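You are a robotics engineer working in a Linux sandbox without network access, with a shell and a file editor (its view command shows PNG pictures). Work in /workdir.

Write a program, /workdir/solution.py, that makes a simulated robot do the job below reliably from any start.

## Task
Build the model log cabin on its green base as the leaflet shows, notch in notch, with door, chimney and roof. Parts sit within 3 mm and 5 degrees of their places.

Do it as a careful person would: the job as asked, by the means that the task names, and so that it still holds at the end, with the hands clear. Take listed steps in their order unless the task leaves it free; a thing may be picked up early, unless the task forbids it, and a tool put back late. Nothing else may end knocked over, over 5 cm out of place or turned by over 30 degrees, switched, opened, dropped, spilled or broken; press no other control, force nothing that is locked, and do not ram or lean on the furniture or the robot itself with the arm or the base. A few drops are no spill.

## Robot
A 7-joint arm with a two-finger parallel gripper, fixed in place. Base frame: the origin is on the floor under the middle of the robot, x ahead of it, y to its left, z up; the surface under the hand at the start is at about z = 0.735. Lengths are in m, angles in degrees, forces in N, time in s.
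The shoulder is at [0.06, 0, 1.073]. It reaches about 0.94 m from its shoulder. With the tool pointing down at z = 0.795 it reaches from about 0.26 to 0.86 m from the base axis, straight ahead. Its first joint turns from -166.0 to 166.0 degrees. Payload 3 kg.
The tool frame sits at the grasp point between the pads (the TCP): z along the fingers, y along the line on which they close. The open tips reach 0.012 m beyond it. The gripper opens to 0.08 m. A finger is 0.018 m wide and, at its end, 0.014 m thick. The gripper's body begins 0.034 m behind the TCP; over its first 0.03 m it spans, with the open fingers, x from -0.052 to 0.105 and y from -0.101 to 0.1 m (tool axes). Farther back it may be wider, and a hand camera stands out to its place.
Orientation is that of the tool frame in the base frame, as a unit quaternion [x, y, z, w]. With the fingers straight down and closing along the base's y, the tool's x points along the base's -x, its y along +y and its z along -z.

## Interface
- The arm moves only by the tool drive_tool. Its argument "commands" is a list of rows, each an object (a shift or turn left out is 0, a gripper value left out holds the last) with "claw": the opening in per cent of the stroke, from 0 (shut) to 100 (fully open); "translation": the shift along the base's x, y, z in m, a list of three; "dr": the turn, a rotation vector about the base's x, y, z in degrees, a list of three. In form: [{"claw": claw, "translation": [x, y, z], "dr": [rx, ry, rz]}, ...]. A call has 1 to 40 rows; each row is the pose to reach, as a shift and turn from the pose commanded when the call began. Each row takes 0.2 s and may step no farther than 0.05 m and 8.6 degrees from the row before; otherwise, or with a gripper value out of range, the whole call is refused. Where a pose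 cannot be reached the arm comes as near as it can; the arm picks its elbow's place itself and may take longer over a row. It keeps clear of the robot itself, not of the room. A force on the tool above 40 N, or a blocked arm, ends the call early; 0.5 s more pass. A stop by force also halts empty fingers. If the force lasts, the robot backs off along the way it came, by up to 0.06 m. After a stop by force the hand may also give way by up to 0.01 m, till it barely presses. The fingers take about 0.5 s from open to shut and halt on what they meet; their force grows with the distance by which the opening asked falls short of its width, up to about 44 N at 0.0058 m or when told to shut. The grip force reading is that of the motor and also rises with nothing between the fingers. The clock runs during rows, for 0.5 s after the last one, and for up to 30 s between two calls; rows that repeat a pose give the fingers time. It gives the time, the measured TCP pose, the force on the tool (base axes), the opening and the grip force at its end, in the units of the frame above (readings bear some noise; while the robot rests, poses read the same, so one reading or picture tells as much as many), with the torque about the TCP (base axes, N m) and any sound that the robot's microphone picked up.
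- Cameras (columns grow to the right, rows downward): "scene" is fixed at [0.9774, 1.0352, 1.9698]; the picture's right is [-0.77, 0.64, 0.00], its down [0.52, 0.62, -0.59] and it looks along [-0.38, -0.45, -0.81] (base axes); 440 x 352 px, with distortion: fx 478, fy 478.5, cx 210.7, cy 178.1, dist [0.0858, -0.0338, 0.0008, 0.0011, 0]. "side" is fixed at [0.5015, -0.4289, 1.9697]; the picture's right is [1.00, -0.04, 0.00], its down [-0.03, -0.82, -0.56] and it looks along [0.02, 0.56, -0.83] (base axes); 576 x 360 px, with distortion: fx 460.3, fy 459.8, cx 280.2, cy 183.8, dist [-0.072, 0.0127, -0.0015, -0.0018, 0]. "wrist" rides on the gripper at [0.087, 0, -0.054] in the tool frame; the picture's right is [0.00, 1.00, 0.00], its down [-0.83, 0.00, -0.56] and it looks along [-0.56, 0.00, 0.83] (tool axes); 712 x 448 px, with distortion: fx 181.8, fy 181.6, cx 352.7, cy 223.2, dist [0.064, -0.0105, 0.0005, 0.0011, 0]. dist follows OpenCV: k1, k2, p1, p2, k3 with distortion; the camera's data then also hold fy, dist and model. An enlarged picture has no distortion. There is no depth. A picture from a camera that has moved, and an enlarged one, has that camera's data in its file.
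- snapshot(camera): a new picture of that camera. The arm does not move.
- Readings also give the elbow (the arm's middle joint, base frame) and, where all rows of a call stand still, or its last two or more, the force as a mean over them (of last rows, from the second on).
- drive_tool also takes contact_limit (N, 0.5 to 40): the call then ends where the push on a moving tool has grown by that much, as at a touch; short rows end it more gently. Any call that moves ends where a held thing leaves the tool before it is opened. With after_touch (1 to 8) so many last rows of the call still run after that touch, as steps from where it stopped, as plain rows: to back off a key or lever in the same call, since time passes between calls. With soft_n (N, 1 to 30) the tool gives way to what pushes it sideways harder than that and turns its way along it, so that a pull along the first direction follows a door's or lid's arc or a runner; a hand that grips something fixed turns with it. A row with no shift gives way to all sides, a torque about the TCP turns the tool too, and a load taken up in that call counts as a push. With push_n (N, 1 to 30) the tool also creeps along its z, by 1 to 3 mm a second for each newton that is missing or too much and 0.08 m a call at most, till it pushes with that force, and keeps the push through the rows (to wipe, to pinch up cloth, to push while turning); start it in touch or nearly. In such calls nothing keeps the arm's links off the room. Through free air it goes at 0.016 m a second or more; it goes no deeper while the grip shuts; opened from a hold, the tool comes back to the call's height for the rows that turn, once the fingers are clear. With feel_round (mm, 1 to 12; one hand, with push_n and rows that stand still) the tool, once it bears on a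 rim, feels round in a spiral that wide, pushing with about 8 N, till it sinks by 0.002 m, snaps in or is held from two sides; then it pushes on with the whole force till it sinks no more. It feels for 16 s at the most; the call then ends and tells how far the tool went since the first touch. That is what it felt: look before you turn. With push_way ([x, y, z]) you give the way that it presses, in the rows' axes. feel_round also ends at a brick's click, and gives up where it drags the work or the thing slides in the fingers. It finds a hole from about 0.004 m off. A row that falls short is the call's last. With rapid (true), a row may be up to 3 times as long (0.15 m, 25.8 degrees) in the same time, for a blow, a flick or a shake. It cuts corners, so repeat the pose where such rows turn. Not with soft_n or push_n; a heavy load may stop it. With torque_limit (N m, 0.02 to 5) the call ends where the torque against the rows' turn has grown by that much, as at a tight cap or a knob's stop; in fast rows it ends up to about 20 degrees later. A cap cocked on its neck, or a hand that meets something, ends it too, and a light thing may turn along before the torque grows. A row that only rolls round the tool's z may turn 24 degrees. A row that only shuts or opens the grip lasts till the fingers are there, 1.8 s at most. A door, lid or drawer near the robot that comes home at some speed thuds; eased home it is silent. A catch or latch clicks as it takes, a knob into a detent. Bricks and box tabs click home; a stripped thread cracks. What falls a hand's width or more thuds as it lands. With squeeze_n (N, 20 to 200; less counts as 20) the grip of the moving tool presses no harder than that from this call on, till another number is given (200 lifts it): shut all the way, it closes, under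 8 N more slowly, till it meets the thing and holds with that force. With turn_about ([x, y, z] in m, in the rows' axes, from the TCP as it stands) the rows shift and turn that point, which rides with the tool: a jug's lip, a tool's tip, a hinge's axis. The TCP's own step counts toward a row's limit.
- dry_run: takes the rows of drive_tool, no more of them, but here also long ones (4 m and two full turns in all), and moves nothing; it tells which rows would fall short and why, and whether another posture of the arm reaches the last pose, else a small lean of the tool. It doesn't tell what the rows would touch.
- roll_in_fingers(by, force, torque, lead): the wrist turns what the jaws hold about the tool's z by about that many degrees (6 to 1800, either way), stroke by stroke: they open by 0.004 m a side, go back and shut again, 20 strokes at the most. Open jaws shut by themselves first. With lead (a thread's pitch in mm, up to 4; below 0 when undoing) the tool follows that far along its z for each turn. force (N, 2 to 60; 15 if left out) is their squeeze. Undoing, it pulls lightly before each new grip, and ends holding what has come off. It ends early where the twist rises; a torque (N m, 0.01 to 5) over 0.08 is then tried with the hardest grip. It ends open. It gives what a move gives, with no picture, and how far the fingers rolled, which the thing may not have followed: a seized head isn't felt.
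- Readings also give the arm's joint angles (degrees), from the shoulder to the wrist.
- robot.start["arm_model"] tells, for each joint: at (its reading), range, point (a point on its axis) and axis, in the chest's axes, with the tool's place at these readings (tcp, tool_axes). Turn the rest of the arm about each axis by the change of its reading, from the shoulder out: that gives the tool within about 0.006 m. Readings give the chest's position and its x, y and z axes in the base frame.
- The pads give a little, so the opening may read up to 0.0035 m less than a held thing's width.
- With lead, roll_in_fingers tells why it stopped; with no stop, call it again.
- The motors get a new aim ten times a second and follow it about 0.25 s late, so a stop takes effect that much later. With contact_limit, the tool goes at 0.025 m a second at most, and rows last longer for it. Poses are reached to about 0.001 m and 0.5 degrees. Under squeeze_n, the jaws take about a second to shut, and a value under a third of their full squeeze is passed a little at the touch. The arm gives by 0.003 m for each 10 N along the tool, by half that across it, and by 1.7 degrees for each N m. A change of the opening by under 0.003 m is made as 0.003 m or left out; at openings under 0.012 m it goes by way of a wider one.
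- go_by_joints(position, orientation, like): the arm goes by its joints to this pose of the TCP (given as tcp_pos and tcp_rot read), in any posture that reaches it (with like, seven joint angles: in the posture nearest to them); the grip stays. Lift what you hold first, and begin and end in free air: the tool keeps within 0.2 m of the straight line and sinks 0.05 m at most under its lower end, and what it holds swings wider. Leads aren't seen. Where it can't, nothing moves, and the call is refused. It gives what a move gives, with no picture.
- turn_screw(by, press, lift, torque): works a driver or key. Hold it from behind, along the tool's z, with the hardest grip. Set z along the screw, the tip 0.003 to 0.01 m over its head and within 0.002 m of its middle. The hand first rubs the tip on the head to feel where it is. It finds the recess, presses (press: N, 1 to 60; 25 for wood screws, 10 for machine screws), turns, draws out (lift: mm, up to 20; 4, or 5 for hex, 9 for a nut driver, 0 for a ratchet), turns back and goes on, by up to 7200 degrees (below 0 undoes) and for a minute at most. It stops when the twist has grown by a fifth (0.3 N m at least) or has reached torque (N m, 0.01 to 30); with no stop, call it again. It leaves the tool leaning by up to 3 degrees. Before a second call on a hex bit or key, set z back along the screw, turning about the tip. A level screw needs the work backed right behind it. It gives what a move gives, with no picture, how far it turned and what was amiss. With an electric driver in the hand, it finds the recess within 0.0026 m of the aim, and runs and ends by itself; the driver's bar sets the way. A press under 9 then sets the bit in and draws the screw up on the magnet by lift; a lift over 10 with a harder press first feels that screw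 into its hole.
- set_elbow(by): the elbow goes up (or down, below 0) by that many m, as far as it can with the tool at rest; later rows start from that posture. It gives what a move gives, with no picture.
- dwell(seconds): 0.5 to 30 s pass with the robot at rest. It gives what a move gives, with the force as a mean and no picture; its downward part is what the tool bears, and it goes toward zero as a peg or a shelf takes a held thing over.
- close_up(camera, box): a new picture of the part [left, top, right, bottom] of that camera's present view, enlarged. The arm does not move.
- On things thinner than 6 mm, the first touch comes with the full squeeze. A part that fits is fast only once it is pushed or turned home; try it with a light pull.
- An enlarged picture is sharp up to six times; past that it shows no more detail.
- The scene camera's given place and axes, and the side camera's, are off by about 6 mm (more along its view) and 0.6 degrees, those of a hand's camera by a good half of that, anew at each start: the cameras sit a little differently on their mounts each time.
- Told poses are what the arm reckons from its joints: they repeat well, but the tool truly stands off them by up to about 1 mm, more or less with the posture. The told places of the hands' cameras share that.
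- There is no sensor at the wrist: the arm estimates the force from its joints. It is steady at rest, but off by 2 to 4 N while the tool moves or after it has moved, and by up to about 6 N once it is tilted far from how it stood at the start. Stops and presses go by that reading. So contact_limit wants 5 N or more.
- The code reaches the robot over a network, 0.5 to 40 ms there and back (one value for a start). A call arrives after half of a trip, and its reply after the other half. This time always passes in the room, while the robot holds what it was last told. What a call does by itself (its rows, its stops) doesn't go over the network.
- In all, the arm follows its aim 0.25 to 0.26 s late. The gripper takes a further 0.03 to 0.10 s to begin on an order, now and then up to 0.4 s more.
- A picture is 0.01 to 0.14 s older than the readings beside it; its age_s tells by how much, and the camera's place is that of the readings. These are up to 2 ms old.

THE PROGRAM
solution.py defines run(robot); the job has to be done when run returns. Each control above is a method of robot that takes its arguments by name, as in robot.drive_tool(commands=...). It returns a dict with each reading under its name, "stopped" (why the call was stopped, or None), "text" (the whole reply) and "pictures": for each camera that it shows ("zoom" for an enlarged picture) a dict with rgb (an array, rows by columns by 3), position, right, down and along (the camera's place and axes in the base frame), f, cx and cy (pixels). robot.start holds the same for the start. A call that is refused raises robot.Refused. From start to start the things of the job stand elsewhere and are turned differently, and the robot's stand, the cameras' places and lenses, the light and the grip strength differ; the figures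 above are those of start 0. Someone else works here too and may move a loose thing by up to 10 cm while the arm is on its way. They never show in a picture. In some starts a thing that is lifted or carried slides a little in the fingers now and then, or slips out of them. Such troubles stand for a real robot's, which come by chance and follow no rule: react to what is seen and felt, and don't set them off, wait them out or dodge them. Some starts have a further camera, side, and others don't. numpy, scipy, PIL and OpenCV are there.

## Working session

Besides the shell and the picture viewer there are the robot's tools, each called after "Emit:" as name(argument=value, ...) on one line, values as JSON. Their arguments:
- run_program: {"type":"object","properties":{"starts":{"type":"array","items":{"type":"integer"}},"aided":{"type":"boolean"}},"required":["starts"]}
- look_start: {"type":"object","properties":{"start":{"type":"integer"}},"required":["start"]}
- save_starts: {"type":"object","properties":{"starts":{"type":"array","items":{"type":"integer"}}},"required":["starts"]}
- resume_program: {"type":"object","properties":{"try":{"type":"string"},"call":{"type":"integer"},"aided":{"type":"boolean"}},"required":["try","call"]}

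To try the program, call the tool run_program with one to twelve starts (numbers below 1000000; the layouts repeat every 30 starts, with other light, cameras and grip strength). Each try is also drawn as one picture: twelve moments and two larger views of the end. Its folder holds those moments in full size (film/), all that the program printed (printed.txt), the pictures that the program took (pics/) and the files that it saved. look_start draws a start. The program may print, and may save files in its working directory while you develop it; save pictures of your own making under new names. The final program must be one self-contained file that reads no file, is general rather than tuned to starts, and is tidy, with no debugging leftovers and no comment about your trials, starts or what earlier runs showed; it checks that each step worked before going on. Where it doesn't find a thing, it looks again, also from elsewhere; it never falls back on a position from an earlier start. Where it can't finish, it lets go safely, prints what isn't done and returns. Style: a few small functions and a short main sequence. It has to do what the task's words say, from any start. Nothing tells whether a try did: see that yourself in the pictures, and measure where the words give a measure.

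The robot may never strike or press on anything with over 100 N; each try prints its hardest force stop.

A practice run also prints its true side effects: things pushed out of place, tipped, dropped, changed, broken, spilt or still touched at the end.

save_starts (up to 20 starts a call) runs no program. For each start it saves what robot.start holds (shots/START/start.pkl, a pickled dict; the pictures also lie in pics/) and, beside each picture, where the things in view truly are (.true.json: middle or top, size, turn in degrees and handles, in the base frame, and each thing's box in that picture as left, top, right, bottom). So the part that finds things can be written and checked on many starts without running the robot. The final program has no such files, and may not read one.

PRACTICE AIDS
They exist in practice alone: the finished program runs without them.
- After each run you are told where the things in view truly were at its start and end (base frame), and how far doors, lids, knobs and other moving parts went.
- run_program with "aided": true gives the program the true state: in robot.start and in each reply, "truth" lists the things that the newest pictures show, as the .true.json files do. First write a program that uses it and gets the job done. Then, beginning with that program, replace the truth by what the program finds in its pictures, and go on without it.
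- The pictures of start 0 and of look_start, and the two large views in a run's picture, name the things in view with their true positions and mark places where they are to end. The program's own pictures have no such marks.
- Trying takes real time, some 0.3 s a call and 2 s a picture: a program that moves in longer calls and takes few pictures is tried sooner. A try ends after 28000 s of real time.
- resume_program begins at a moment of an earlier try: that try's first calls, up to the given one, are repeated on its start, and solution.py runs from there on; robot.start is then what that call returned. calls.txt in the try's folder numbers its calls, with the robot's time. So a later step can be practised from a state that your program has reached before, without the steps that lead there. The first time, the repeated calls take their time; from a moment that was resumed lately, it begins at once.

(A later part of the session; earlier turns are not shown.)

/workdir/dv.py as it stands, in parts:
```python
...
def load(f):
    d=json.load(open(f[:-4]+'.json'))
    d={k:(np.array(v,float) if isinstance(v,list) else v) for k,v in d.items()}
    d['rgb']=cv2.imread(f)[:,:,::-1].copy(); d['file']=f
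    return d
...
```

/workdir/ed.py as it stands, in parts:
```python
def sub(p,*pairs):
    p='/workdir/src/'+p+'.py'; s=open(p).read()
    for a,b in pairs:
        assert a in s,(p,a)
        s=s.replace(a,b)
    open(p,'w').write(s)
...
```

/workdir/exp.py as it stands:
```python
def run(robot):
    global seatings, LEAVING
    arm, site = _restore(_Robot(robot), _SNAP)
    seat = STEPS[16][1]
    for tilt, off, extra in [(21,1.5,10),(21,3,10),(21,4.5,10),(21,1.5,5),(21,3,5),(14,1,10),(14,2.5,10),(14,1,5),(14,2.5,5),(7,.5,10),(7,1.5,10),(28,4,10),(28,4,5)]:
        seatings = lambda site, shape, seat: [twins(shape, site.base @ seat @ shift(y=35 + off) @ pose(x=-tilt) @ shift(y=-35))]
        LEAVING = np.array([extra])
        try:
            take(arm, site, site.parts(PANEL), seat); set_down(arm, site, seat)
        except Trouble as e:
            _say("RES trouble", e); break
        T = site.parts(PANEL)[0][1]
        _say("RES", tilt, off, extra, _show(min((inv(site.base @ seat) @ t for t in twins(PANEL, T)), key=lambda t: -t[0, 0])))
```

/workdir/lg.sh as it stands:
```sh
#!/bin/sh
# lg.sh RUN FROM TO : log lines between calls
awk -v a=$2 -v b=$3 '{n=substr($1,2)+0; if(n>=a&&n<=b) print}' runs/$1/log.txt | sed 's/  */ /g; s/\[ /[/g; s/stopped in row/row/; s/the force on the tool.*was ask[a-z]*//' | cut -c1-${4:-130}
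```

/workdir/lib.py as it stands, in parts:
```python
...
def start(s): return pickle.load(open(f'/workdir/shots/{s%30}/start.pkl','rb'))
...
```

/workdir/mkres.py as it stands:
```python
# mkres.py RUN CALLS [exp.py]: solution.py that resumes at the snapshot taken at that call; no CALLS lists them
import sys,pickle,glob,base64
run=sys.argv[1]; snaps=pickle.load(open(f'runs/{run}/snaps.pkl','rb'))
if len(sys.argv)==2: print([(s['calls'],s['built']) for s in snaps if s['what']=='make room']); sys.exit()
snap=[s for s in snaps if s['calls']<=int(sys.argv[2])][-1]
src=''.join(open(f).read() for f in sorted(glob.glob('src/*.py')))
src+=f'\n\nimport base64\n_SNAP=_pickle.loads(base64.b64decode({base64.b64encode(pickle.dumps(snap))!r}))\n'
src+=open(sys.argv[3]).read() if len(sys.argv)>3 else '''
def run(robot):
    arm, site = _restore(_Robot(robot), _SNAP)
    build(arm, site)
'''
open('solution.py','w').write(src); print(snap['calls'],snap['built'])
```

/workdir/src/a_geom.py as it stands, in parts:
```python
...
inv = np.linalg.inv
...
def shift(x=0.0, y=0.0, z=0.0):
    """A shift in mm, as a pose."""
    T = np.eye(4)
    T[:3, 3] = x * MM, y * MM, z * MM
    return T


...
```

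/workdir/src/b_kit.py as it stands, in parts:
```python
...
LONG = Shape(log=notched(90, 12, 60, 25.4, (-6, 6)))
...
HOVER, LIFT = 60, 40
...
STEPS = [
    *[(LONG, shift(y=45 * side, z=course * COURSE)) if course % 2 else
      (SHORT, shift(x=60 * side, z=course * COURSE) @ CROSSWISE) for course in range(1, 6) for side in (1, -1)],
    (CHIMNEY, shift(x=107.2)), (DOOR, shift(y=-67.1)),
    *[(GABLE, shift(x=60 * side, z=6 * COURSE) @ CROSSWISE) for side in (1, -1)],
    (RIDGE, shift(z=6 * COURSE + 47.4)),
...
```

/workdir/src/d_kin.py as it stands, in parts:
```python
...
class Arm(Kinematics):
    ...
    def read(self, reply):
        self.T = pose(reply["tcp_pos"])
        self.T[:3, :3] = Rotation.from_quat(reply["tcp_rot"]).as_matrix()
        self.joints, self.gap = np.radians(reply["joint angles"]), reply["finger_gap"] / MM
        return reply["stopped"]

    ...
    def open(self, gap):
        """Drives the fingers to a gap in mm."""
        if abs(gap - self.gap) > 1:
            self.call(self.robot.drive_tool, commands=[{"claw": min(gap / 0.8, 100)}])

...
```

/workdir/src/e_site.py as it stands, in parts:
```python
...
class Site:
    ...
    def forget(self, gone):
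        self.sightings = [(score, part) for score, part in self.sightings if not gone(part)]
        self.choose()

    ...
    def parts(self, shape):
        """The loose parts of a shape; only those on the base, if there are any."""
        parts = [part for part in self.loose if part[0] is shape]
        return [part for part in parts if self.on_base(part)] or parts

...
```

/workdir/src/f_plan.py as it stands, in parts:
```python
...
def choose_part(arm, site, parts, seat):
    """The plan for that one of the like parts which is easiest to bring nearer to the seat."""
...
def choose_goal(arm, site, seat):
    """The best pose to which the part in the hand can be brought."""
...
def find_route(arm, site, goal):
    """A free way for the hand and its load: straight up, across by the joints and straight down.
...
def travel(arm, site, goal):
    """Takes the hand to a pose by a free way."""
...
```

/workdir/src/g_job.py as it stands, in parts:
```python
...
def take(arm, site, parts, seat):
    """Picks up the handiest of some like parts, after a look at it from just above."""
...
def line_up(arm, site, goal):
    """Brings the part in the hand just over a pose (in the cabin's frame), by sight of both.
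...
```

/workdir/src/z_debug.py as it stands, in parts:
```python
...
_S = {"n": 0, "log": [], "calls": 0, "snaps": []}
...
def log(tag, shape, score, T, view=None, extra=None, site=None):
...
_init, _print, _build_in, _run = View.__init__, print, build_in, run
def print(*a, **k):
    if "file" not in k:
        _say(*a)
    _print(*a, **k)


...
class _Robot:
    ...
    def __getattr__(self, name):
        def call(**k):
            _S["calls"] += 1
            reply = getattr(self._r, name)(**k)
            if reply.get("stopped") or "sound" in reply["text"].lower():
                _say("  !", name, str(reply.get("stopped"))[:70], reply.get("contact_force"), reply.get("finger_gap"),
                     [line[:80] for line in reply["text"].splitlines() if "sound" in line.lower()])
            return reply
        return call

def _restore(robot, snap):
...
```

```bash
cd /workdir && ./lg.sh 028_start1 0 330 135 | grep -v " sight \| base " | head -120; grep inspect runs/028_start7/log.txt | cut -c1-170
```

```text
c28 ! drive_tool row 16:  [-4.6, -3.2, 7.7] 0.0 []
c41 long log 0.54 [-229.1 -119.5 -5.7 5. -0.4 -0.1]
c41 roof panel 0.6 [-518.2 -109.1 -20.4 1.5 -0.2 77.7]
c41 door 0.67 [-380.4 51. -17.7 0.9 -0.8 -178.6]
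c41 short log 0.57 [252.9 -170. -5.6 0.4 0.3 0. ]
c41 roof panel 0.6 [467.4 -94.3 -15.9 -0.8 5.6 53. ]
c41 gable 0.69 [252.4 29.8 -5.7 0.4 0.3 0.2]
c41 gable 0.54 [252.2 83.2 -5.6 6.2 0.4 0.2]
c41 chimney 0.64 [441.3 43.1 -17.9 -0.1 -0.1 135.8]
c41 ridge pole 0.6 [12.7 -159.8 -7. -0.1 4.2 0.2]
c41 long log 0.65 [-227.8 -70. -5.9 3.7 -0.7 -0.1]
c41 long log 0.63 [-228.4 -20.6 -4.5 4.1 -2.5 -1. ]
c41 long log 0.71 [-227.8 30.5 -6.1 3.3 0.2 0.1]
c41 long log 0.63 [-227.9 80.6 -6.2 7.4 -0.3 -0.1]
c41 short log 0.64 [252. -120. -4.8 4.7 1.6 0.2]
c41 short log 0.58 [251.9 -70.7 -4.4 3.8 2.1 0.7]
c41 short log 0.55 [251.9 -21.2 -4.3 4.8 2.1 1.2]
c41 long log 0.48 [-68.3 -226.4 -14.2 5.3 1.1 3.4]
c41 setup 0 [530.5 358. 762.6 0. 0. -44.9] [-1.6 -2. -6.4 0.1 0.3 0.1] 
c45 take long log 0.61 [-227.7 -120.5 1.2 -177.4 -0. -0. ] [-0. 0. 8. 180. 0. 0.] 
c50 load long log 0.63 [-227.4 -119.6 33.6 1.3 -0. -0.2] [-0.5 -0.5 -1.3 -1.2 -0.1 -0.1] pic16
c54 load long log 0.64 [0.4 46. 38.3 -0.7 0. 0.1] [-0.1 -0.2 0.1 -0.6 -0.1 -0. ] pic17
c57 down long log None [0.5 44.6 12.3 0.1 0.2 -0.1] [0.4 0.8 0. 0.1 -0.2 0.2] 
c60 seated long log 0.69 [0.8 44.1 12.2 1.1 -0. -0.2] [0.5 -0.9 -0.1 1.1 -0. -0.2] pic18
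c67 take long log 0.85 [-264.3 -20. -2.6 178.9 0.1 0. ] [-36.6 0. 4. 180. 0. 0. ] 
c72 load long log 0.5 [-228. -20.4 33.7 -0.6 -0.2 0.2] [0.1 -0.1 -0.3 0.3 0.5 -0.3] pic21
c75 load long log 0.54 [-1. -45.1 37. 4. -0. -0.1] [-0.3 0.2 0.1 4.2 0.1 0.1] pic22
c78 ! drive_tool row 5:  [-0.7, -0.8, 0.0] 0.0224 []
c78 down long log row 5: the force on the tool [0.3 -45.2 12.9 -0.1 0. 0.1] [0.2 -0. -1. -0.1 -0. -0.2] 
c81 seated long log 0.68 [0. -44.7 12.1 -0.8 -0.1 0.1] [-0.1 0.4 0.4 -0.8 -0.1 0.2] pic23
c86 take short log 0.64 [252.3 -170.5 1.6 -177.6 -0.1 0. ] [-0. 0. 8. 180. 0. 0.] 
c91 load short log 0.58 [252.3 -170.2 33.6 -0.1 -0. -0. ] [0.1 -0.2 0. -2.6 0.2 0. ] pic25
c95 load short log 0.64 [60.3 0.1 48.8 0.5 -0.1 -89.8] [0.1 0. 0.4 0.5 0. -0.1] pic26
c98 down short log None [60.4 -0.2 24.5 -0.3 -0.3 -89.7] [-0. -0.3 -0.4 -0.3 0.3 -0.2] 
c101 seated short log 0.63 [60.2 0.3 24.9 -0.2 -0.2 -90.3] [-0.3 0.1 0.5 -0.2 -0.2 -0.4] pic27
c105 take short log 0.59 [252.1 -120.3 1.4 179.7 0.1 0.1] [-0. 0. 8. 180. 0. 0.] 
c110 load short log 0.61 [253. -121. 33.4 1.1 0. -0. ] [0.9 0.2 -0.5 1.5 0.1 0. ] pic29
c115 load short log 0.67 [-59.7 -0.8 49.1 -2. -0. -90. ] [0.2 -0.2 0.1 -1.9 0.1 -0. ] pic30
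c118 down short log None [-59.6 -0.2 25. 0.1 0.1 -89.9] [0. -0.4 -0.7 0.1 -0.1 -0. ] 
c121 seated short log 0.64 [-59.9 0.3 24.9 1.4 -0.3 -89.9] [-0.1 0. 0.5 1.4 -0.3 0.1] pic31
c126 take long log 0.28 [-227.7 -70.1 -2.6 179.6 0.1 0. ] [-0. 0. 4. 180. 0. 0.] 
c131 load long log 0.62 [-227. -69.9 34.4 0.7 -0. 0.1] [0.4 0.1 -0.2 0.9 0.3 -0.3] pic33
c135 load long log 0.62 [0.1 45.7 61.4 -1. 0. -0.1] [-0.1 -0.2 -0.1 -0.9 0. -0. ] pic34
c138 ! drive_tool row 5:  [-0.1, -0.3, -0.3] 0.0224 []
c138 down long log row 5: the force on the tool [0.1 45.1 37.1 -0.1 -0. -0.1] [-0.2 0.3 -0.1 -0.1 0. 0.1] 
c141 seated long log 0.64 [0.4 45.5 37.5 2.1 -0.3 -0.2] [0.3 0. 0.6 2.1 -0.3 -0.2] pic35
c146 take ridge pole 0.58 [12.4 -160.4 -1.8 -178.7 -0.2 -0. ] [-0. 0. 8. 180. 0. 0.] 
c151 load ridge pole 0.61 [12.9 -160. 30.2 2.8 -0.4 -0.1] [0.5 -0.2 0.6 1.7 0.1 -0. ] pic37
c155 load ridge pole 0.6 [-296.8 -123.8 16.6 -4.3 0.1 -0.1] [-0.4 -0.5 -0.1 -4. 0.1 0. ] pic38
c158 down ridge pole None [-296.3 -123.5 -8.5 0.2 -0.2 -0.3] [0.1 -0.2 -0.1 0.1 0.2 0.2] 
c161 seated ridge pole 0.66 [-296.1 -122.4 -9.5 -9.4 -0.3 -0.2] [0.3 1.3 -0.9 -9.4 -0.3 -0.2] pic39
c164 take long log 0.57 [-227.9 30. 1.8 178.8 -0. -0. ] [-0. 0. 8. 180. 0. 0.] 
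c169 load long log 0.61 [-227.8 30.4 33.6 0.8 0.1 0. ] [0. 0.2 0.8 2.2 0.1 0.1] pic41
c174 load long log 0.64 [0.2 -44.4 61.5 -1.4 0. -0.3] [0.3 -0.3 0.1 -1.3 0. 0. ] pic42
c177 down long log None [0.2 -44.7 36.8 -0.4 -0.2 0.1] [0.2 -0.5 -0.1 -0.4 0.2 -0.2] 
c180 seated long log 0.67 [0.3 -44.6 37.5 1.6 -0.5 -0.2] [0.2 0.3 0.8 1.6 -0.5 -0.1] pic43
c187 take short log 1.63 [184.2 -69.8 1.6 178. 0.2 0.1] [-68. 0. 8. 180. 0. 0.] 
c192 load short log 0.61 [252.7 -69.9 33.5 0.6 0.1 0.3] [0.7 0.2 -0. 2.5 0.1 -0.3] pic46
c195 load short log 0.54 [59.9 -0.3 73.8 -1.2 -0.2 -89.8] [0.2 -0.1 0.2 -1.3 0.4 0.1] pic47
c198 down short log None [60.3 0.4 49.5 0.1 0.1 -89.8] [-0.4 0.1 -0.6 0.1 -0.1 -0.3] 
c201 seated short log 0.68 [60.2 -0.2 49.7 -1. -0.8 -89.6] [0.1 0. 1. -1. -0.8 0.4] pic48
c206 take short log 1.63 [184.1 -20.4 1.3 -179.2 0.4 0.1] [-68. 0. 8. 180. 0. 0.] 
c211 load short log 0.6 [252.5 -20.4 32.7 -0.6 0.2 0.2] [-0. -0.1 0.5 -1.5 0.3 -0.3] pic50
c216 load short log 0.57 [-60. 0. 74.1 0.3 -0.4 -90.2] [-0. -0. -0.1 0.4 0.4 -0. ] pic51
c219 down short log None [-60.3 0.2 49.6 0.3 -0.4 -90.2] [-0.2 0. 0.1 0.3 0.4 0.1] 
c222 seated short log 0.6 [-60.5 -0.2 49.9 1.7 -0.9 -90. ] [0.3 -0.2 0.9 1.7 -0.9 -0. ] pic52
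c228 take long log 1.99 [-68.4 -227.5 -7.2 -167.2 0.1 2.7] [-0. -7.9 -1.4 -80. 0. -0. ] 
c233 load long log 0.57 [-68.5 -225.7 24.8 -83.1 0.3 2.7] [-0.4 0.3 0. 4.1 -0.1 -0.1] pic54
c237 load long log 0.56 [0.1 44.6 91.9 -120.8 0. 0.1] [0.1 -0.5 0.1 -1. 0.2 0.1] pic55
c239 ! drive_tool row 2:  [-1.5, 2.0, 2.3] 0.0228 []
c239 down long log row 2: the force on the tool [0.3 46.2 77.3 -120. 0.5 -0.3] [0.6 2.9 -9.7 -0. -0.6 0. ] 
c239 Trying again: the long log does not go down
c244 load long log 0.51 [-0. 44.4 91.9 -120.7 4.1 -1.3] [0.4 0.4 0.1 -0.7 -3.7 -0.6] pic56
c246 ! drive_tool row 2:  [-1.9, 0.9, 1.2] 0.0228 []
c246 down long log row 2: the force on the tool [0.3 45.3 77.4 -120.2 -0.3 0.1] [1.2 3.6 -9.4 -0.2 0.3 -0. ] 
c246 Trying again: the long log does not go down
c264 take long log 2.63 [-313. 79.8 1. -176.9 -14.9 -0.8] [-85.1 -0.7 7.7 -174.8 -14.9 -1.3] 
c269 load long log 0.67 [-227.7 79.4 32.9 1.2 0.5 0. ] [0.2 0.5 -0.5 3.3 -0.1 0.7] pic59
c272 load long log 0.64 [1.1 45.1 88.2 -1.6 -0.6 -0.1] [0.5 -0.6 -0.1 -1.7 0.6 -0.4] pic60
c275 down long log None [0.1 45.9 61.2 0.1 0.2 0.3] [0.4 -0.4 -0.1 0.2 -0.2 -0.3] 
c277 Trying again: the arm fell short
c292 take long log 0.73 [-11.8 45.3 82.7 -175.6 -4.8 178. ] [0. 0. -4. 0. 0. 0.] 
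c297 load long log 0.7 [-11.9 45.1 118.8 -175.5 -4.5 177.9] [0.2 -0.1 -0.3 -0.3 -0.3 0. ] pic65
c300 load long log 0.61 [-0.3 44.6 86.2 177.7 0.1 0.3] [-0.1 -0.3 0.2 -2.4 -0.1 -0.1] pic66
c302 ! drive_tool row 2:  [0.4, 0.5, 0.8] 0.0224 []
c302 down long log row 2: the force on the tool [0.3 47. 76.4 -179.8 0. -0.2] [0.7 -2.7 -15. 0.2 -0. 0.2] 
c302 Trying again: the long log does not go down
c454 inspect0 110 0.37 long log 0.25 [ 0.7 47.5  9.4  1.  -3.  -1.8] [ 0.4  2.4 -2.5  1.  -3.1 -1.5] pic101
c454 inspect1 108 0.58 long log 0.58 [ -0.  -44.8  11.5   0.5   1.2  -0.1] [-0.   0.2 -0.5  0.5  1.2  0.2] pic102
c454 inspect2 85 0.17 short log 0.25 [51.9 -1.7 30.9  1.6 -5.6 96.1] [-1.6  8.3  6.7  1.6 -5.6  6.3] pic101
c454 inspect3 87 0.22 short log 0.19 [-63.4   1.1  27.1  -9.   -3.7  92.1] [ 0.7  3.5  2.8 -9.  -3.7  2.3] pic102
c454 inspect4 84 0.39 long log 0.4 [ 0.6 40.2 42.9 -0.6 -0.8 -1.1] [ 0.2 -4.9  6.4 -0.6 -0.8 -0.8] pic101
c454 inspect5 106 0.53 long log 0.57 [  0.2 -41.   22.9  -0.5   2.    0.4] [  0.2   3.9 -13.6  -0.5   2.    0.6] pic102
c454 inspect6 51 0.11 short log 0.17 [54.5 -0.1 36.1  6.6  5.8 94.7] [  0.    5.7 -12.7   6.6   5.8   5. ] pic101
c454 inspect7 52 0.25 short log 0.28 [-59.5   0.6  35.8 -16.9   5.4  87.5] [  0.3  -0.3 -13.1 -16.9   5.4  -2.2] pic102
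c454 inspect8 68 0.50 long log 0.53 [ 0.6 43.3 62.7  7.3 -1.  -0.8] [ 0.2 -1.7  1.5  7.3 -1.  -0.5] pic101
c454 inspect9 112 0.56 long log 0.62 [  0.7 -40.7  50.1 -19.4  -0.1   0.1] [  0.7   4.2 -11.  -19.4  -0.1   0.4] pic102
c454 inspect10 321 0.59 chimney 0.79 [107.8  -1.3   0.8  -0.2   0.   -0.1] [ 0.5 -0.9  1.2 -0.2 -0.   0.2] pic101
c454 inspect11 207 0.21 door 0.28 [ -0.3 -68.1   0.4  -0.8   0.1  -0. ] [-0.2 -1.1  0.7 -0.8  0.   0.2] pic102
c454 inspect12 233 0.38 gable 0.47 [60.4 -0.5 72.9  0.2 -0.  90. ] [-0.3 -0.2 -0.5  0.2 -0.   0.3] pic101
c454 inspect13 234 0.42 gable 0.48 [-58.4   0.8  72.2  -1.7   0.6  88.6] [ 0.4 -1.4 -1.2 -1.7  0.6 -1.2] pic102
c454 inspect14 326 0.46 ridge pole 0.41 [ -0.1  -0.6 121.1  -0.7  -0.   -0.4] [-0.3 -0.7  0.3 -0.7 -0.  -0.2] pic101
c454 inspect15 798 0.61 roof panel 0.64 [  0.7  45.4 104.1  28.7   0.1 179.2] [-0.3 -1.3 -0.2 -0.2 -0.2 -0.6] pic102
c454 inspect16 1070 0.66 roof panel 0.78 [  0.2 -44.1 104.6  29.3   0.1  -0.6] [ 0.2 -0.2 -0.3  0.4 -0.1 -0.3] pic101
```

```bash
cd /workdir && cat ov.py; ls runs/028_start1/pics | wc -l; ./lg.sh 028_start1 222 330 135 | head -70; sed -n 270,280p runs/028_start1/calls.txt
```

```text
# ov.py RUN picN... : overlay logged fits
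exec(open('lib.py').read())
run=sys.argv[1]; s=int(run.split('start')[1]); L=pickle.load(open(f'runs/{run}/log.pkl','rb')); files=sorted(glob.glob(f'runs/{run}/pics/*zoom.png'))
ims=[]
for n in map(int,[a for a in sys.argv[2:] if a.isdigit()]):
    p=load(files[n]); v=View(p); v.rgb=p['rgb']; items=[]
    for tag,k,T,m,VT in L:
        if m==n: v.T=VT; items.append((globals()[k],T))
    im=draw(v,items if 'raw' not in sys.argv else [],1); cv2.putText(im,str(n),(5,20),0,.7,(255,255,255),2); ims.append(im)
W=1500; k=1 if len(ims)==1 else 2 if len(ims)<5 else 3; w=W//k
ims=[cv2.resize(i,None,fx=min(w/i.shape[1],w*.8/i.shape[0]),fy=min(w/i.shape[1],w*.8/i.shape[0]),interpolation=cv2.INTER_AREA) for i in ims]
h=max(i.shape[0] for i in ims); out=np.zeros((h*-(-len(ims)//k),W,3),np.uint8)
for n,i in enumerate(ims): out[n//k*h:n//k*h+i.shape[0],n%k*w:n%k*w+i.shape[1]]=i
cv2.imwrite('tmp/ov.png',out)
224
c222 base 0.62 [-0.3 0. -0.2 -0. 0. -0. ] [-0.1 0. -0.2 -0. 0. 0. ] pic52
c222 seated short log 0.6 [-60.5 -0.2 49.9 1.7 -0.9 -90. ] [0.3 -0.2 0.9 1.7 -0.9 -0. ] pic52
c227 sight long log 0.64 [-68.5 -225.8 -15. -87.2 0.1 2.7] pic53
c228 take long log 1.99 [-68.4 -227.5 -7.2 -167.2 0.1 2.7] [-0. -7.9 -1.4 -80. 0. -0. ] 
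c233 load long log 0.57 [-68.5 -225.7 24.8 -83.1 0.3 2.7] [-0.4 0.3 0. 4.1 -0.1 -0.1] pic54
c237 load long log 0.56 [0.1 44.6 91.9 -120.8 0. 0.1] [0.1 -0.5 0.1 -1. 0.2 0.1] pic55
c237 base 0.03 [-2.7 4.6 0.4 -0. 0. -0.2] [-2.4 4.6 0.6 -0. 0. -0.2] pic55
c239 ! drive_tool row 2:  [-1.5, 2.0, 2.3] 0.0228 []
c239 down long log row 2: the force on the tool [0.3 46.2 77.3 -120. 0.5 -0.3] [0.6 2.9 -9.7 -0. -0.6 0. ] 
c239 Trying again: the long log does not go down
c244 load long log 0.51 [-0. 44.4 91.9 -120.7 4.1 -1.3] [0.4 0.4 0.1 -0.7 -3.7 -0.6] pic56
c244 base 0.04 [-0.1 5.8 -3.9 -0. 0. -1. ] [0.2 5.8 -3.6 0. 0. -1. ] pic56
c246 ! drive_tool row 2:  [-1.9, 0.9, 1.2] 0.0228 []
c246 down long log row 2: the force on the tool [0.3 45.3 77.4 -120.2 -0.3 0.1] [1.2 3.6 -9.4 -0.2 0.3 -0. ] 
c246 Trying again: the long log does not go down
c263 sight long log 0.72 [-227.9 80.1 -6.9 -2. 0.1 -0.1] pic58
c264 take long log 2.63 [-313. 79.8 1. -176.9 -14.9 -0.8] [-85.1 -0.7 7.7 -174.8 -14.9 -1.3] 
c269 load long log 0.67 [-227.7 79.4 32.9 1.2 0.5 0. ] [0.2 0.5 -0.5 3.3 -0.1 0.7] pic59
c272 load long log 0.64 [1.1 45.1 88.2 -1.6 -0.6 -0.1] [0.5 -0.6 -0.1 -1.7 0.6 -0.4] pic60
c272 base 0.02 [0. 1.7 3.2 -0. 0. -1.7] [0.3 1.7 3.4 0. -0. -1.7] pic60
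c275 down long log None [0.1 45.9 61.2 0.1 0.2 0.3] [0.4 -0.4 -0.1 0.2 -0.2 -0.3] 
c277 Trying again: the arm fell short
c286 sight long log 0.67 [-11.9 45.1 78.7 -174.5 -4.7 177.9] pic62
c289 sight long log 0.69 [-11.6 44.9 79. -177. -4.4 177.9] pic63
c292 sight long log 0.68 [-12.1 45. 78.8 -175.6 -4.8 178. ] pic64
c292 take long log 0.73 [-11.8 45.3 82.7 -175.6 -4.8 178. ] [0. 0. -4. 0. 0. 0.] 
c297 load long log 0.7 [-11.9 45.1 118.8 -175.5 -4.5 177.9] [0.2 -0.1 -0.3 -0.3 -0.3 0. ] pic65
c300 load long log 0.61 [-0.3 44.6 86.2 177.7 0.1 0.3] [-0.1 -0.3 0.2 -2.4 -0.1 -0.1] pic66
c300 base 0.06 [-1.1 3.7 0.2 -0. 0. 1.1] [-0.8 3.7 0.5 -0. 0. 1.1] pic66
c302 ! drive_tool row 2:  [0.4, 0.5, 0.8] 0.0224 []
c302 down long log row 2: the force on the tool [0.3 47. 76.4 -179.8 0. -0.2] [0.7 -2.7 -15. 0.2 -0. 0.2] 
c302 Trying again: the long log does not go down
270 400.4 s drive_tool
271 401.8 s go_by_joints
272 401.8 s close_up
273 403.2 s drive_tool
274 404.6 s drive_tool
275 406.4 s drive_tool
276 407.7 s drive_tool
277 408.8 s drive_tool
278 409.8 s drive_tool
279 410.7 s drive_tool
280 412.0 s drive_tool
```

```bash
cd /workdir && python ov.py 028_start1 52 53 54 55 && sed -n 222,240p runs/028_start1/calls.txt | tr '\n' ';'
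```

```text
222 326.3 s close_up;223 328.3 s drive_tool;224 330.3 s go_by_joints;225 332.2 s go_by_joints;226 333.7 s drive_tool;227 333.8 s close_up;228 335.3 s drive_tool;229 336.5 s drive_tool;230 338.6 s drive_tool;231 339.6 s drive_tool;232 340.7 s drive_tool;233 340.7 s close_up;234 343.9 s drive_tool;235 347.7 s go_by_joints;236 349.7 s go_by_joints;237 349.7 s close_up;238 351.6 s drive_tool;239 353.2 s drive_tool;240 354.2 s drive_tool;
```

View /workdir/tmp/ov.png

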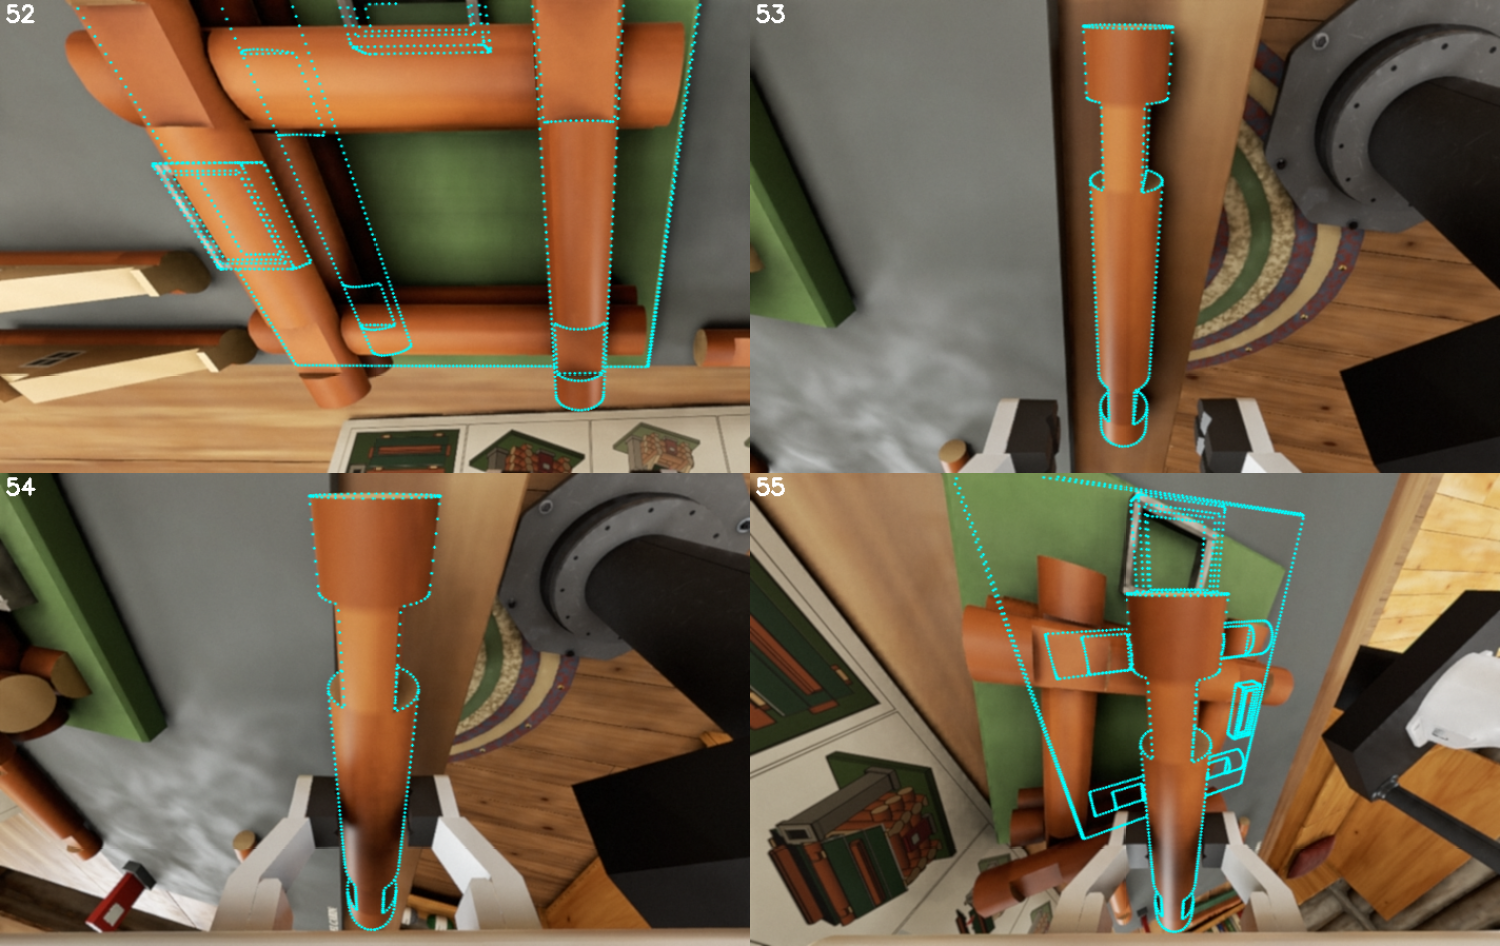

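```bash
cd /workdir && python - <<'E'
from ed import *
sub('z_debug.py',('''            reply = getattr(self._r, name)(**k)
''','''            reply = getattr(self._r, name)(**k)
            if "joint angles" in reply and name != "close_up":
                with open("moves.txt", "a") as f:
                    _print(f"c{_S['calls']}", name[:5], reply["t"], reply["joint angles"], np.round(k.get("like", []), 0).tolist(),
                           reply["tcp_pos"], reply["contact_force"], reply["finger_gap"], file=f)
'''))
E
cat ed.py; cat > tmp/exp1.py <<'E'
def run(robot):
    arm, site = _restore(_Robot(robot), _SNAP)
    shape, seat = STEPS[8]
    take(arm, site, [p for p in site.parts(shape) if (inv(site.base)@p[1])[1,3] < -0.2], seat)
    goal = inv(site.base) @ choose_goal(arm, site, seat)
    line_up(arm, site, goal)
E
python mkres.py 028_start1 222 tmp/exp1.py
```

```text
def sub(p,*pairs):
    p='/workdir/src/'+p+'.py'; s=open(p).read()
    for a,b in pairs:
        assert a in s,(p,a)
        s=s.replace(a,b)
    open(p,'w').write(s)
def between(p,a,b,new):
    p='/workdir/src/'+p+'.py'; s=open(p).read(); i=s.index(a); j=s.index(b,i) if b else len(s); open(p,'w').write(s[:i]+new+s[j:])
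222 8Traceback (most recent call last):
  File "<stdin>", line 2, in <module>
  File "/workdir/ed.py", line 2, in sub
    p='/workdir/src/'+p+'.py'; s=open(p).read()
                                 ~~~~^^^
FileNotFoundError: [Errno 2] No such file or directory: '/workdir/src/z_debug.py.py'
```

Emit:
resume_program(try="028_start1", call=222, aided=true)

```text
start 1: the program ran to its end; ended at 352 s after 18 calls; force stops 0; side effects: cabin long0 is still touched; picture: runs/029_start1/film.png
truly, at the start (base frame, m): model cabin base middle [0.541, 0.348, 0.759], turned -45.0 degrees; long toy log middle [0.323, 0.246, 0.747], turned 138.0 degrees; long toy log middle [0.285, 0.434, 0.756], turned -45.0 degrees; short toy log middle [0.589, 0.059, 0.756], turned -45.0 degrees; short toy log middle [0.624, 0.094, 0.756], turned -45.0 degrees; long toy log middle [0.32, 0.469, 0.756], turned -45.0 degrees; long toy log middle [0.356, 0.504, 0.756], turned -45.0 degrees; short toy log middle [0.66, 0.13, 0.756], turned -45.0 degrees; short toy log middle [0.695, 0.165, 0.756], turned -45.0 degrees; long toy log middle [0.391, 0.54, 0.756], turned -45.0 degrees; long toy log middle [0.426, 0.575, 0.756], turned -45.0 degrees; toy gable middle [0.73, 0.2, 0.775], turned -45.0 degrees; toy roof panel middle [0.087, 0.647, 0.747], turned -147.0 degrees; toy gable middle [0.766, 0.236, 0.775], turned -45.0 degrees; toy roof panel middle [0.795, -0.04, 0.752], turned -172.0 degrees; toy ridge pole middle [0.426, 0.236, 0.752], turned -45.0 degrees
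truly, at the end (base frame, m): model cabin base middle [0.541, 0.348, 0.759], turned -45.0 degrees; long toy log middle [0.562, 0.39, 0.855], turned -45.0 degrees; long toy log middle [0.563, 0.389, 0.774], turned -45.0 degrees; short toy log middle [0.574, 0.315, 0.787], turned -135.0 degrees; short toy log middle [0.489, 0.4, 0.787], turned -135.0 degrees; long toy log middle [0.563, 0.389, 0.799], turned -45.0 degrees; long toy log middle [0.499, 0.326, 0.774], turned -45.0 degrees; short toy log middle [0.574, 0.315, 0.811], turned -135.0 degrees; short toy log middle [0.488, 0.4, 0.811], turned -135.0 degrees; long toy log middle [0.499, 0.326, 0.799], turned -45.0 degrees; long toy log middle [0.426, 0.575, 0.756], turned -45.0 degrees; toy gable middle [0.73, 0.2, 0.775], turned -45.0 degrees; toy roof panel middle [0.087, 0.647, 0.747], turned -147.0 degrees; toy gable middle [0.766, 0.236, 0.775], turned -45.0 degrees; toy roof panel middle [0.795, -0.04, 0.752], turned -172.0 degrees; toy ridge pole middle [0.235, 0.481, 0.752], turned -45.0 degrees
```

```bash
cd /workdir && python - <<'E'
from ed import *
sub('z_debug',('''            reply = getattr(self._r, name)(**k)
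''','''            reply = getattr(self._r, name)(**k)
            if "joint angles" in reply and name != "close_up":
                with open("moves.txt", "a") as f:
                    _print(f"c{_S['calls']}", name[:5], reply["t"], reply["joint angles"], np.round(k.get("like", []), 0).tolist(),
                           reply["tcp_pos"], reply["contact_force"], reply["finger_gap"], file=f)
'''))
E
python mkres.py 028_start1 222 tmp/exp1.py; cat runs/029_start1/log.txt | cut -c1-150; tail -20 runs/029_start1/calls.txt | tr '\n' ';'
```

```text
222 8
c227 sight long log 0.63 [ -68.1 -226.   -14.9   94.7    0.1    2.8]  pic0
c230 sight long log 0.61 [ -68.5 -225.8  -15.9   94.     0.3    2.7]  pic1
c230 take long log 3.02 [-151.4 -228.1   -7.7  169.     0.3    2.7] [-83.    7.7  -2.1  75.    0.    0. ] 
c235 load long log 0.61 [ -68.  -226.    24.1   92.4    0.4    2.7] [ 0.4 -0.6 -0.1 -1.6  0.1 -0.3] pic2
c239 load long log 0.57 [  0.2  45.3  92.  135.8  -0.5 180. ] [ 0.3  1.   0.   1.   0.6 -0.2] pic3
c239 base  0.6 [ 0.1  0.4  0.   0.  -0.   0.2] [ 0.1  0.4  0.   0.  -0.   0.2] pic3
221 326.3 s drive_tool;222 326.3 s close_up;223 327.9 s drive_tool;224 329.9 s go_by_joints;225 331.9 s go_by_joints;226 333.4 s drive_tool;227 333.4 s close_up;228 335.4 s drive_tool;229 337.7 s go_by_joints;230 337.7 s close_up;231 338.9 s drive_tool;232 341.0 s drive_tool;233 341.9 s drive_tool;234 343.0 s drive_tool;235 343.1 s close_up;236 344.7 s drive_tool;237 347.4 s go_by_joints;238 350.2 s go_by_joints;239 350.2 s close_up;240 351.8 s drive_tool;
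```

Emit:
resume_program(try="028_start1", call=222, aided=true)

```text
start 1: the program ran to its end; ended at 352 s after 17 calls; force stops 0; side effects: cabin long0 is still touched; picture: runs/030_start1/film.png
truly, at the start (base frame, m): model cabin base middle [0.541, 0.348, 0.759], turned -45.0 degrees; long toy log middle [0.323, 0.246, 0.747], turned 138.0 degrees; long toy log middle [0.285, 0.434, 0.756], turned -45.0 degrees; short toy log middle [0.589, 0.059, 0.756], turned -45.0 degrees; short toy log middle [0.624, 0.094, 0.756], turned -45.0 degrees; long toy log middle [0.32, 0.469, 0.756], turned -45.0 degrees; long toy log middle [0.356, 0.504, 0.756], turned -45.0 degrees; short toy log middle [0.66, 0.13, 0.756], turned -45.0 degrees; short toy log middle [0.695, 0.165, 0.756], turned -45.0 degrees; long toy log middle [0.391, 0.54, 0.756], turned -45.0 degrees; long toy log middle [0.426, 0.575, 0.756], turned -45.0 degrees; toy gable middle [0.73, 0.2, 0.775], turned -45.0 degrees; toy roof panel middle [0.087, 0.647, 0.747], turned -147.0 degrees; toy gable middle [0.766, 0.236, 0.775], turned -45.0 degrees; toy roof panel middle [0.795, -0.04, 0.752], turned -172.0 degrees; toy ridge pole middle [0.426, 0.236, 0.752], turned -45.0 degrees
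truly, at the end (base frame, m): model cabin base middle [0.541, 0.348, 0.759], turned -45.0 degrees; long toy log middle [0.562, 0.39, 0.855], turned -45.0 degrees; long toy log middle [0.563, 0.389, 0.774], turned -45.0 degrees; short toy log middle [0.574, 0.315, 0.787], turned -135.0 degrees; short toy log middle [0.489, 0.4, 0.787], turned -135.0 degrees; long toy log middle [0.563, 0.389, 0.799], turned -45.0 degrees; long toy log middle [0.499, 0.326, 0.774], turned -45.0 degrees; short toy log middle [0.574, 0.315, 0.811], turned -135.0 degrees; short toy log middle [0.488, 0.4, 0.811], turned -135.0 degrees; long toy log middle [0.499, 0.326, 0.799], turned -45.0 degrees; long toy log middle [0.426, 0.575, 0.756], turned -45.0 degrees; toy gable middle [0.73, 0.2, 0.775], turned -45.0 degrees; toy roof panel middle [0.087, 0.647, 0.747], turned -147.0 degrees; toy gable middle [0.766, 0.236, 0.775], turned -45.0 degrees; toy roof panel middle [0.795, -0.04, 0.752], turned -172.0 degrees; toy ridge pole middle [0.235, 0.481, 0.752], turned -45.0 degrees
```

```bash
cd /workdir && cat runs/030_start1/moves.txt | cut -c1-200; python - <<'E'
exec(open('lib.py').read())
L=pickle.load(open('runs/028_start1/log.pkl','rb'))
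T=[x for x in L if x[3]==54][0][2]
open('tmp/exp1.py','w').write(f'''
def run(robot):
    arm, site = _restore(_Robot(robot), _SNAP)
    shape, seat = STEPS[8]
    site.forget(lambda p: (inv(site.base)@p[1])[1,3] < -0.2)
    arm.load, arm.width = (LONG, inv(arm.T) @ np.array({T.tolist()})), 23
    print(np.degrees(arm.joints).round(0), arm.T[:3,3])
    goal = inv(site.base) @ choose_goal(arm, site, seat)
    up, corners = find_route(arm, site, shift(z=25) @ site.base @ goal @ inv(arm.load[1]))
    print(up[:3,3], np.degrees(corners).round(0))
    line_up(arm, site, goal)
''')
E
python mkres.py 028_start1 222 tmp/exp1.py
```

```text
c223 drive 328.1 [42.6, 31.4, 1.1, 103.7, -2.8, 44.6, 1.0] [] [0.5347, 0.4494, 0.8796] [-0.3, 0.8, -1.7] 0.0384
c224 go_by 330.3 [43.8, 9.5, 0.2, 137.9, 3.6, 27.4, -51.3] [43.0, 10.0, 1.0, 138.0, 4.0, 28.0, -51.0] [0.4308, 0.3598, 0.8943] [-0.3, 0.9, -2.8] 0.0384
c225 go_by 332.2 [44.4, -12.3, -0.3, 171.9, 8.9, 10.4, -103.0] [44.0, -12.0, 0.0, 172.0, 10.0, 10.0, -104.0] [0.3145, 0.2362, 0.8799] [0.3, 1.6, -0.5] 0.0384
c226 drive 333.8 [56.6, 7.2, 0.2, 162.7, 69.8, -0.5, -151.5] [] [0.3152, 0.2354, 0.8151] [-2.4, -0.1, -0.5] 0.0384
c228 drive 335.1 [56.6, 7.2, 0.1, 162.7, 69.7, -0.5, -151.3] [] [0.3153, 0.2354, 0.8153] [-2.1, -0.4, -0.6] 0.0327
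c229 drive 336.3 [58.7, 16.4, -1.5, 150.6, 116.8, -1.6, -197.1] [] [0.3161, 0.2402, 0.7895] [-0.7, -0.4, -1.8] 0.0327
c230 drive 338.4 [71.8, 24.6, -14.9, 146.3, 125.6, 4.6, -204.1] [] [0.3215, 0.2454, 0.7551] [-1.2, -1.3, -2.9] 0.0327
c231 drive 339.4 [71.8, 24.6, -15.0, 146.3, 125.6, 4.6, -204.1] [] [0.3215, 0.2454, 0.7551] [-1.3, -1.3, -3.0] 0.0228
c232 drive 340.5 [67.7, 15.5, -9.3, 152.2, 107.8, 0.0, -186.5] [] [0.3211, 0.2451, 0.7951] [-2.0, 0.5, -3.4] 0.0228
c234 drive 343.1 [53.7, -11.1, -13.0, 171.4, -5.5, 6.8, -91.8] [] [0.3208, 0.245, 0.8812] [-1.3, 0.3, -1.7] 0.0228
c235 go_by 346.3 [35.7, 7.9, 5.4, 151.1, 4.8, -2.6, -11.9] [34.0, 8.0, 7.0, 151.0, 2.0, -2.0, -10.0] [0.443, 0.3252, 0.8906] [-2.0, -1.0, -2.5] 0.0228
c236 go_by 349.0 [20.7, 27.1, 17.7, 130.7, 6.0, -11.5, 72.6] [22.0, 27.0, 15.0, 131.0, -0.0, -12.0, 79.0] [0.5584, 0.3863, 0.8813] [-1.9, -0.5, -1.7] 0.0228
c237 drive 349.9 [22.3, 30.0, 16.3, 130.0, 6.6, -14.3, 72.2] [] [0.5583, 0.3866, 0.8616] [-0.7, -0.5, -1.5] 0.0228
c239 drive 351.6 [22.0, 29.9, 16.5, 129.8, 6.5, -13.5, 72.3] [] [0.5584, 0.3866, 0.8617] [0.0, 0.6, -2.1] 0.0228
222 8
```

Emit:
resume_program(try="028_start1", call=233, aided=true)

```text
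start 1: the program ran to its end; ended at 351 s after 5 calls; force stops 0; side effects: cabin long0 is still touched; picture: runs/031_start1/film.png
truly, at the start (base frame, m): model cabin base middle [0.541, 0.348, 0.759], turned -45.0 degrees; long toy log middle [0.323, 0.246, 0.747], turned 138.0 degrees; long toy log middle [0.285, 0.434, 0.756], turned -45.0 degrees; short toy log middle [0.589, 0.059, 0.756], turned -45.0 degrees; short toy log middle [0.624, 0.094, 0.756], turned -45.0 degrees; long toy log middle [0.32, 0.469, 0.756], turned -45.0 degrees; long toy log middle [0.356, 0.504, 0.756], turned -45.0 degrees; short toy log middle [0.66, 0.13, 0.756], turned -45.0 degrees; short toy log middle [0.695, 0.165, 0.756], turned -45.0 degrees; long toy log middle [0.391, 0.54, 0.756], turned -45.0 degrees; long toy log middle [0.426, 0.575, 0.756], turned -45.0 degrees; toy gable middle [0.73, 0.2, 0.775], turned -45.0 degrees; toy roof panel middle [0.087, 0.647, 0.747], turned -147.0 degrees; toy gable middle [0.766, 0.236, 0.775], turned -45.0 degrees; toy roof panel middle [0.795, -0.04, 0.752], turned -172.0 degrees; toy ridge pole middle [0.426, 0.236, 0.752], turned -45.0 degrees
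truly, at the end (base frame, m): model cabin base middle [0.561, 0.376, 0.759], turned -61.0 degrees; long toy log middle [0.562, 0.389, 0.855], turned 135.0 degrees; long toy log middle [0.595, 0.41, 0.774], turned -61.0 degrees; short toy log middle [0.586, 0.336, 0.787], turned -150.0 degrees; short toy log middle [0.526, 0.441, 0.787], turned -151.0 degrees; long toy log middle [0.596, 0.412, 0.799], turned -60.0 degrees; long toy log middle [0.516, 0.366, 0.774], turned -60.0 degrees; short toy log middle [0.587, 0.337, 0.811], turned -149.0 degrees; short toy log middle [0.547, 0.441, 0.818], turned -131.0 degrees; long toy log middle [0.518, 0.367, 0.799], turned -60.0 degrees; long toy log middle [0.426, 0.575, 0.756], turned -45.0 degrees; toy gable middle [0.73, 0.2, 0.776], turned -45.0 degrees; toy roof panel middle [0.087, 0.647, 0.747], turned -147.0 degrees; toy gable middle [0.766, 0.236, 0.776], turned -45.0 degrees; toy roof panel middle [0.795, -0.04, 0.752], turned -172.0 degrees; toy ridge pole middle [0.235, 0.481, 0.752], turned -45.0 degrees
[  70.   16.  -12.  153.  107.    1. -185.] [0.3218 0.245  0.795 ]
[0.3218     0.245      0.86204443] [[  48.   -6.   -3.  171.   12.    2. -104.]
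 [  39.   45.   -0.   81.   -2.   79.  -95.]]
```

```bash
cd /workdir && cat runs/031_start1/moves.txt | cut -c1-200; python - <<'E'
exec(open('lib.py').read())
st=start(1); print(st['arm_model'])
E
```

```text
c223 drive 343.8 [154.0, 21.4, -94.7, 163.6, 75.3, 19.1, -148.7] [] [0.3219, 0.2446, 0.862] [-1.1, -1.0, -2.4] 0.0228
c224 go_by 347.6 [44.2, 19.3, -2.2, 125.9, 5.0, 40.3, -99.8] [44.0, 19.0, -2.0, 126.0, 5.0, 40.0, -100.0] [0.4558, 0.3624, 0.8613] [-5.1, -4.0, -0.1] 0.0228
c225 go_by 349.6 [38.4, 44.3, 0.3, 81.0, -3.1, 78.3, -95.0] [39.0, 45.0, -0.0, 81.0, -2.0, 79.0, -95.0] [0.5645, 0.3917, 0.8625] [-2.1, 1.6, 0.1] 0.0228
c227 drive 351.5 [38.0, 42.2, 0.6, 84.7, -2.6, 74.0, -95.3] [] [0.5642, 0.3916, 0.8631] [-0.7, 1.6, -1.0] 0.0228
{'at': [35.48, -19.8, 0.74, 147.15, 0.32, 52.69, 35.95], 'range': [[-164.0, 164.0], [-99.0, 99.0], [-164.0, 164.0], [6.0, 174.0], [-164.0, 164.0], [-33.0, 179.0], [-209.0, 119.0]], 'point': [[0.06, 0.0, 0.0], [0.06, 0.0, 0.0], [-0.0271, -0.0621, 0.2973], [0.0354, -0.0162, 0.3253], [0.3227, 0.1929, 0.1578], [0.3227, 0.1929, 0.1578], [0.3938, 0.2446, 0.0507]], 'axis': [[0.0, 0.0, 1.0], [-0.5804, 0.8143, 0.0], [-0.2758, -0.1966, 0.9409], [-0.5903, 0.8072, -0.0044], [0.6431, 0.467, -0.6068], [-0.5876, 0.8092, 0.0001], [-0.0007, -0.0004, -1.0]], 'slides': [False, False, False, False, False, False, False], 'tcp': [0.3937, 0.2446, -0.0493], 'tool_axes': [[-1.0, -0.0006, 0.0007], [-0.0006, 1.0, -0.0004], [-0.0007, -0.0004, -1.0]]}
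```

View /workdir/runs/031_start1/film.png

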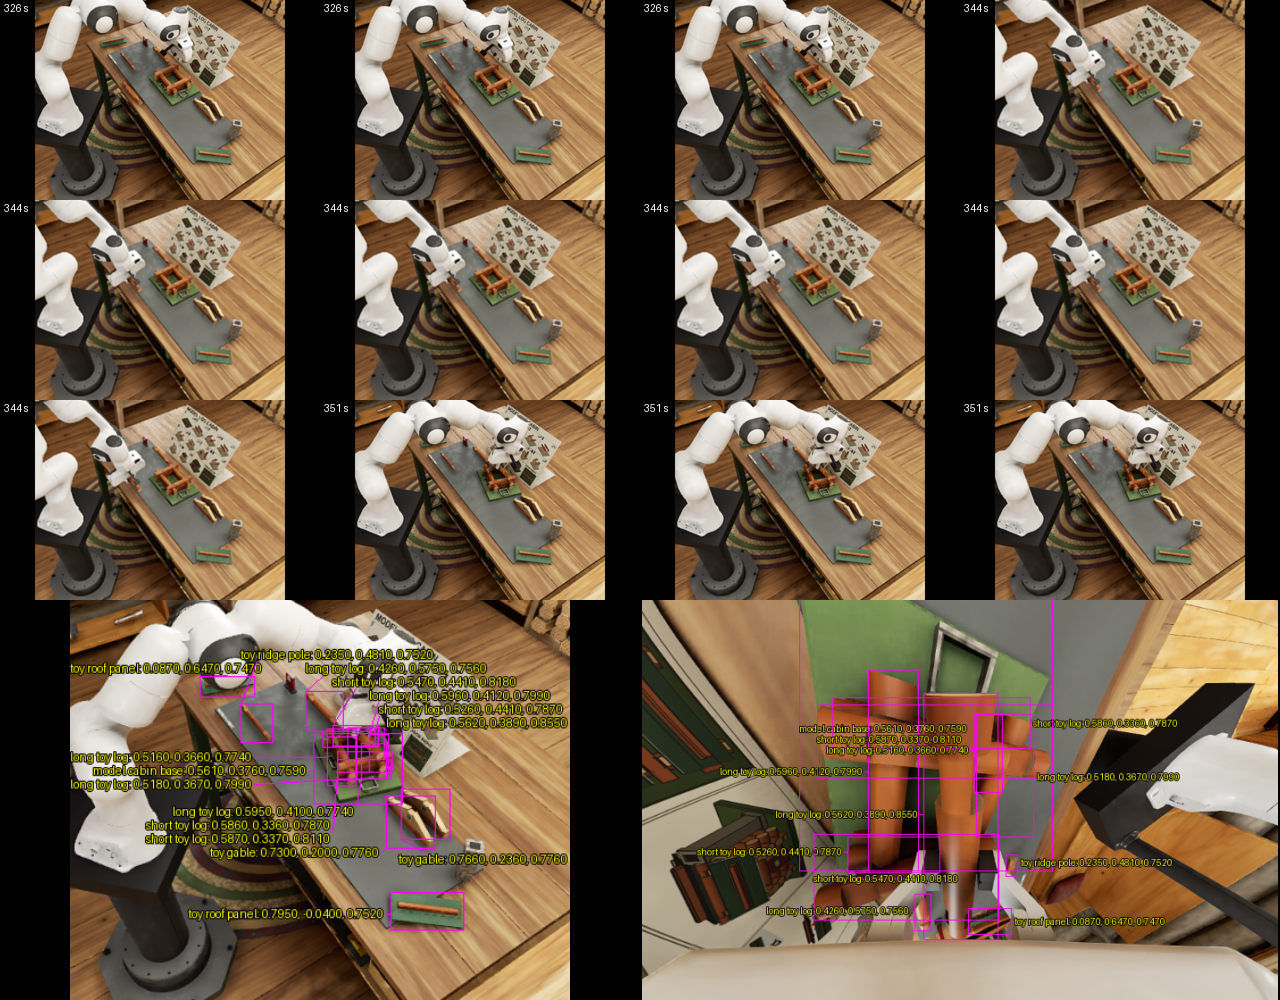

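```bash
cd /workdir && cat > tmp/exp1.py <<'E'
def run(robot):
    arm, site = _restore(_Robot(robot), _SNAP)
    shape, seat = STEPS[12]
    plan = choose_part(arm, site, site.parts(shape), seat)
    arm.open(plan.gap)
    print(np.degrees(arm.joints).round(0), arm.T[:3,3])
    up, corners = find_route(arm, site, plan.tool @ shift(z=-HOVER))
    print(up[:3,3], np.degrees(corners).round(0).tolist())
    travel(arm, site, plan.tool @ shift(z=-HOVER))
E
python mkres.py 028_start29 335 tmp/exp1.py
```

```text
335 12
```

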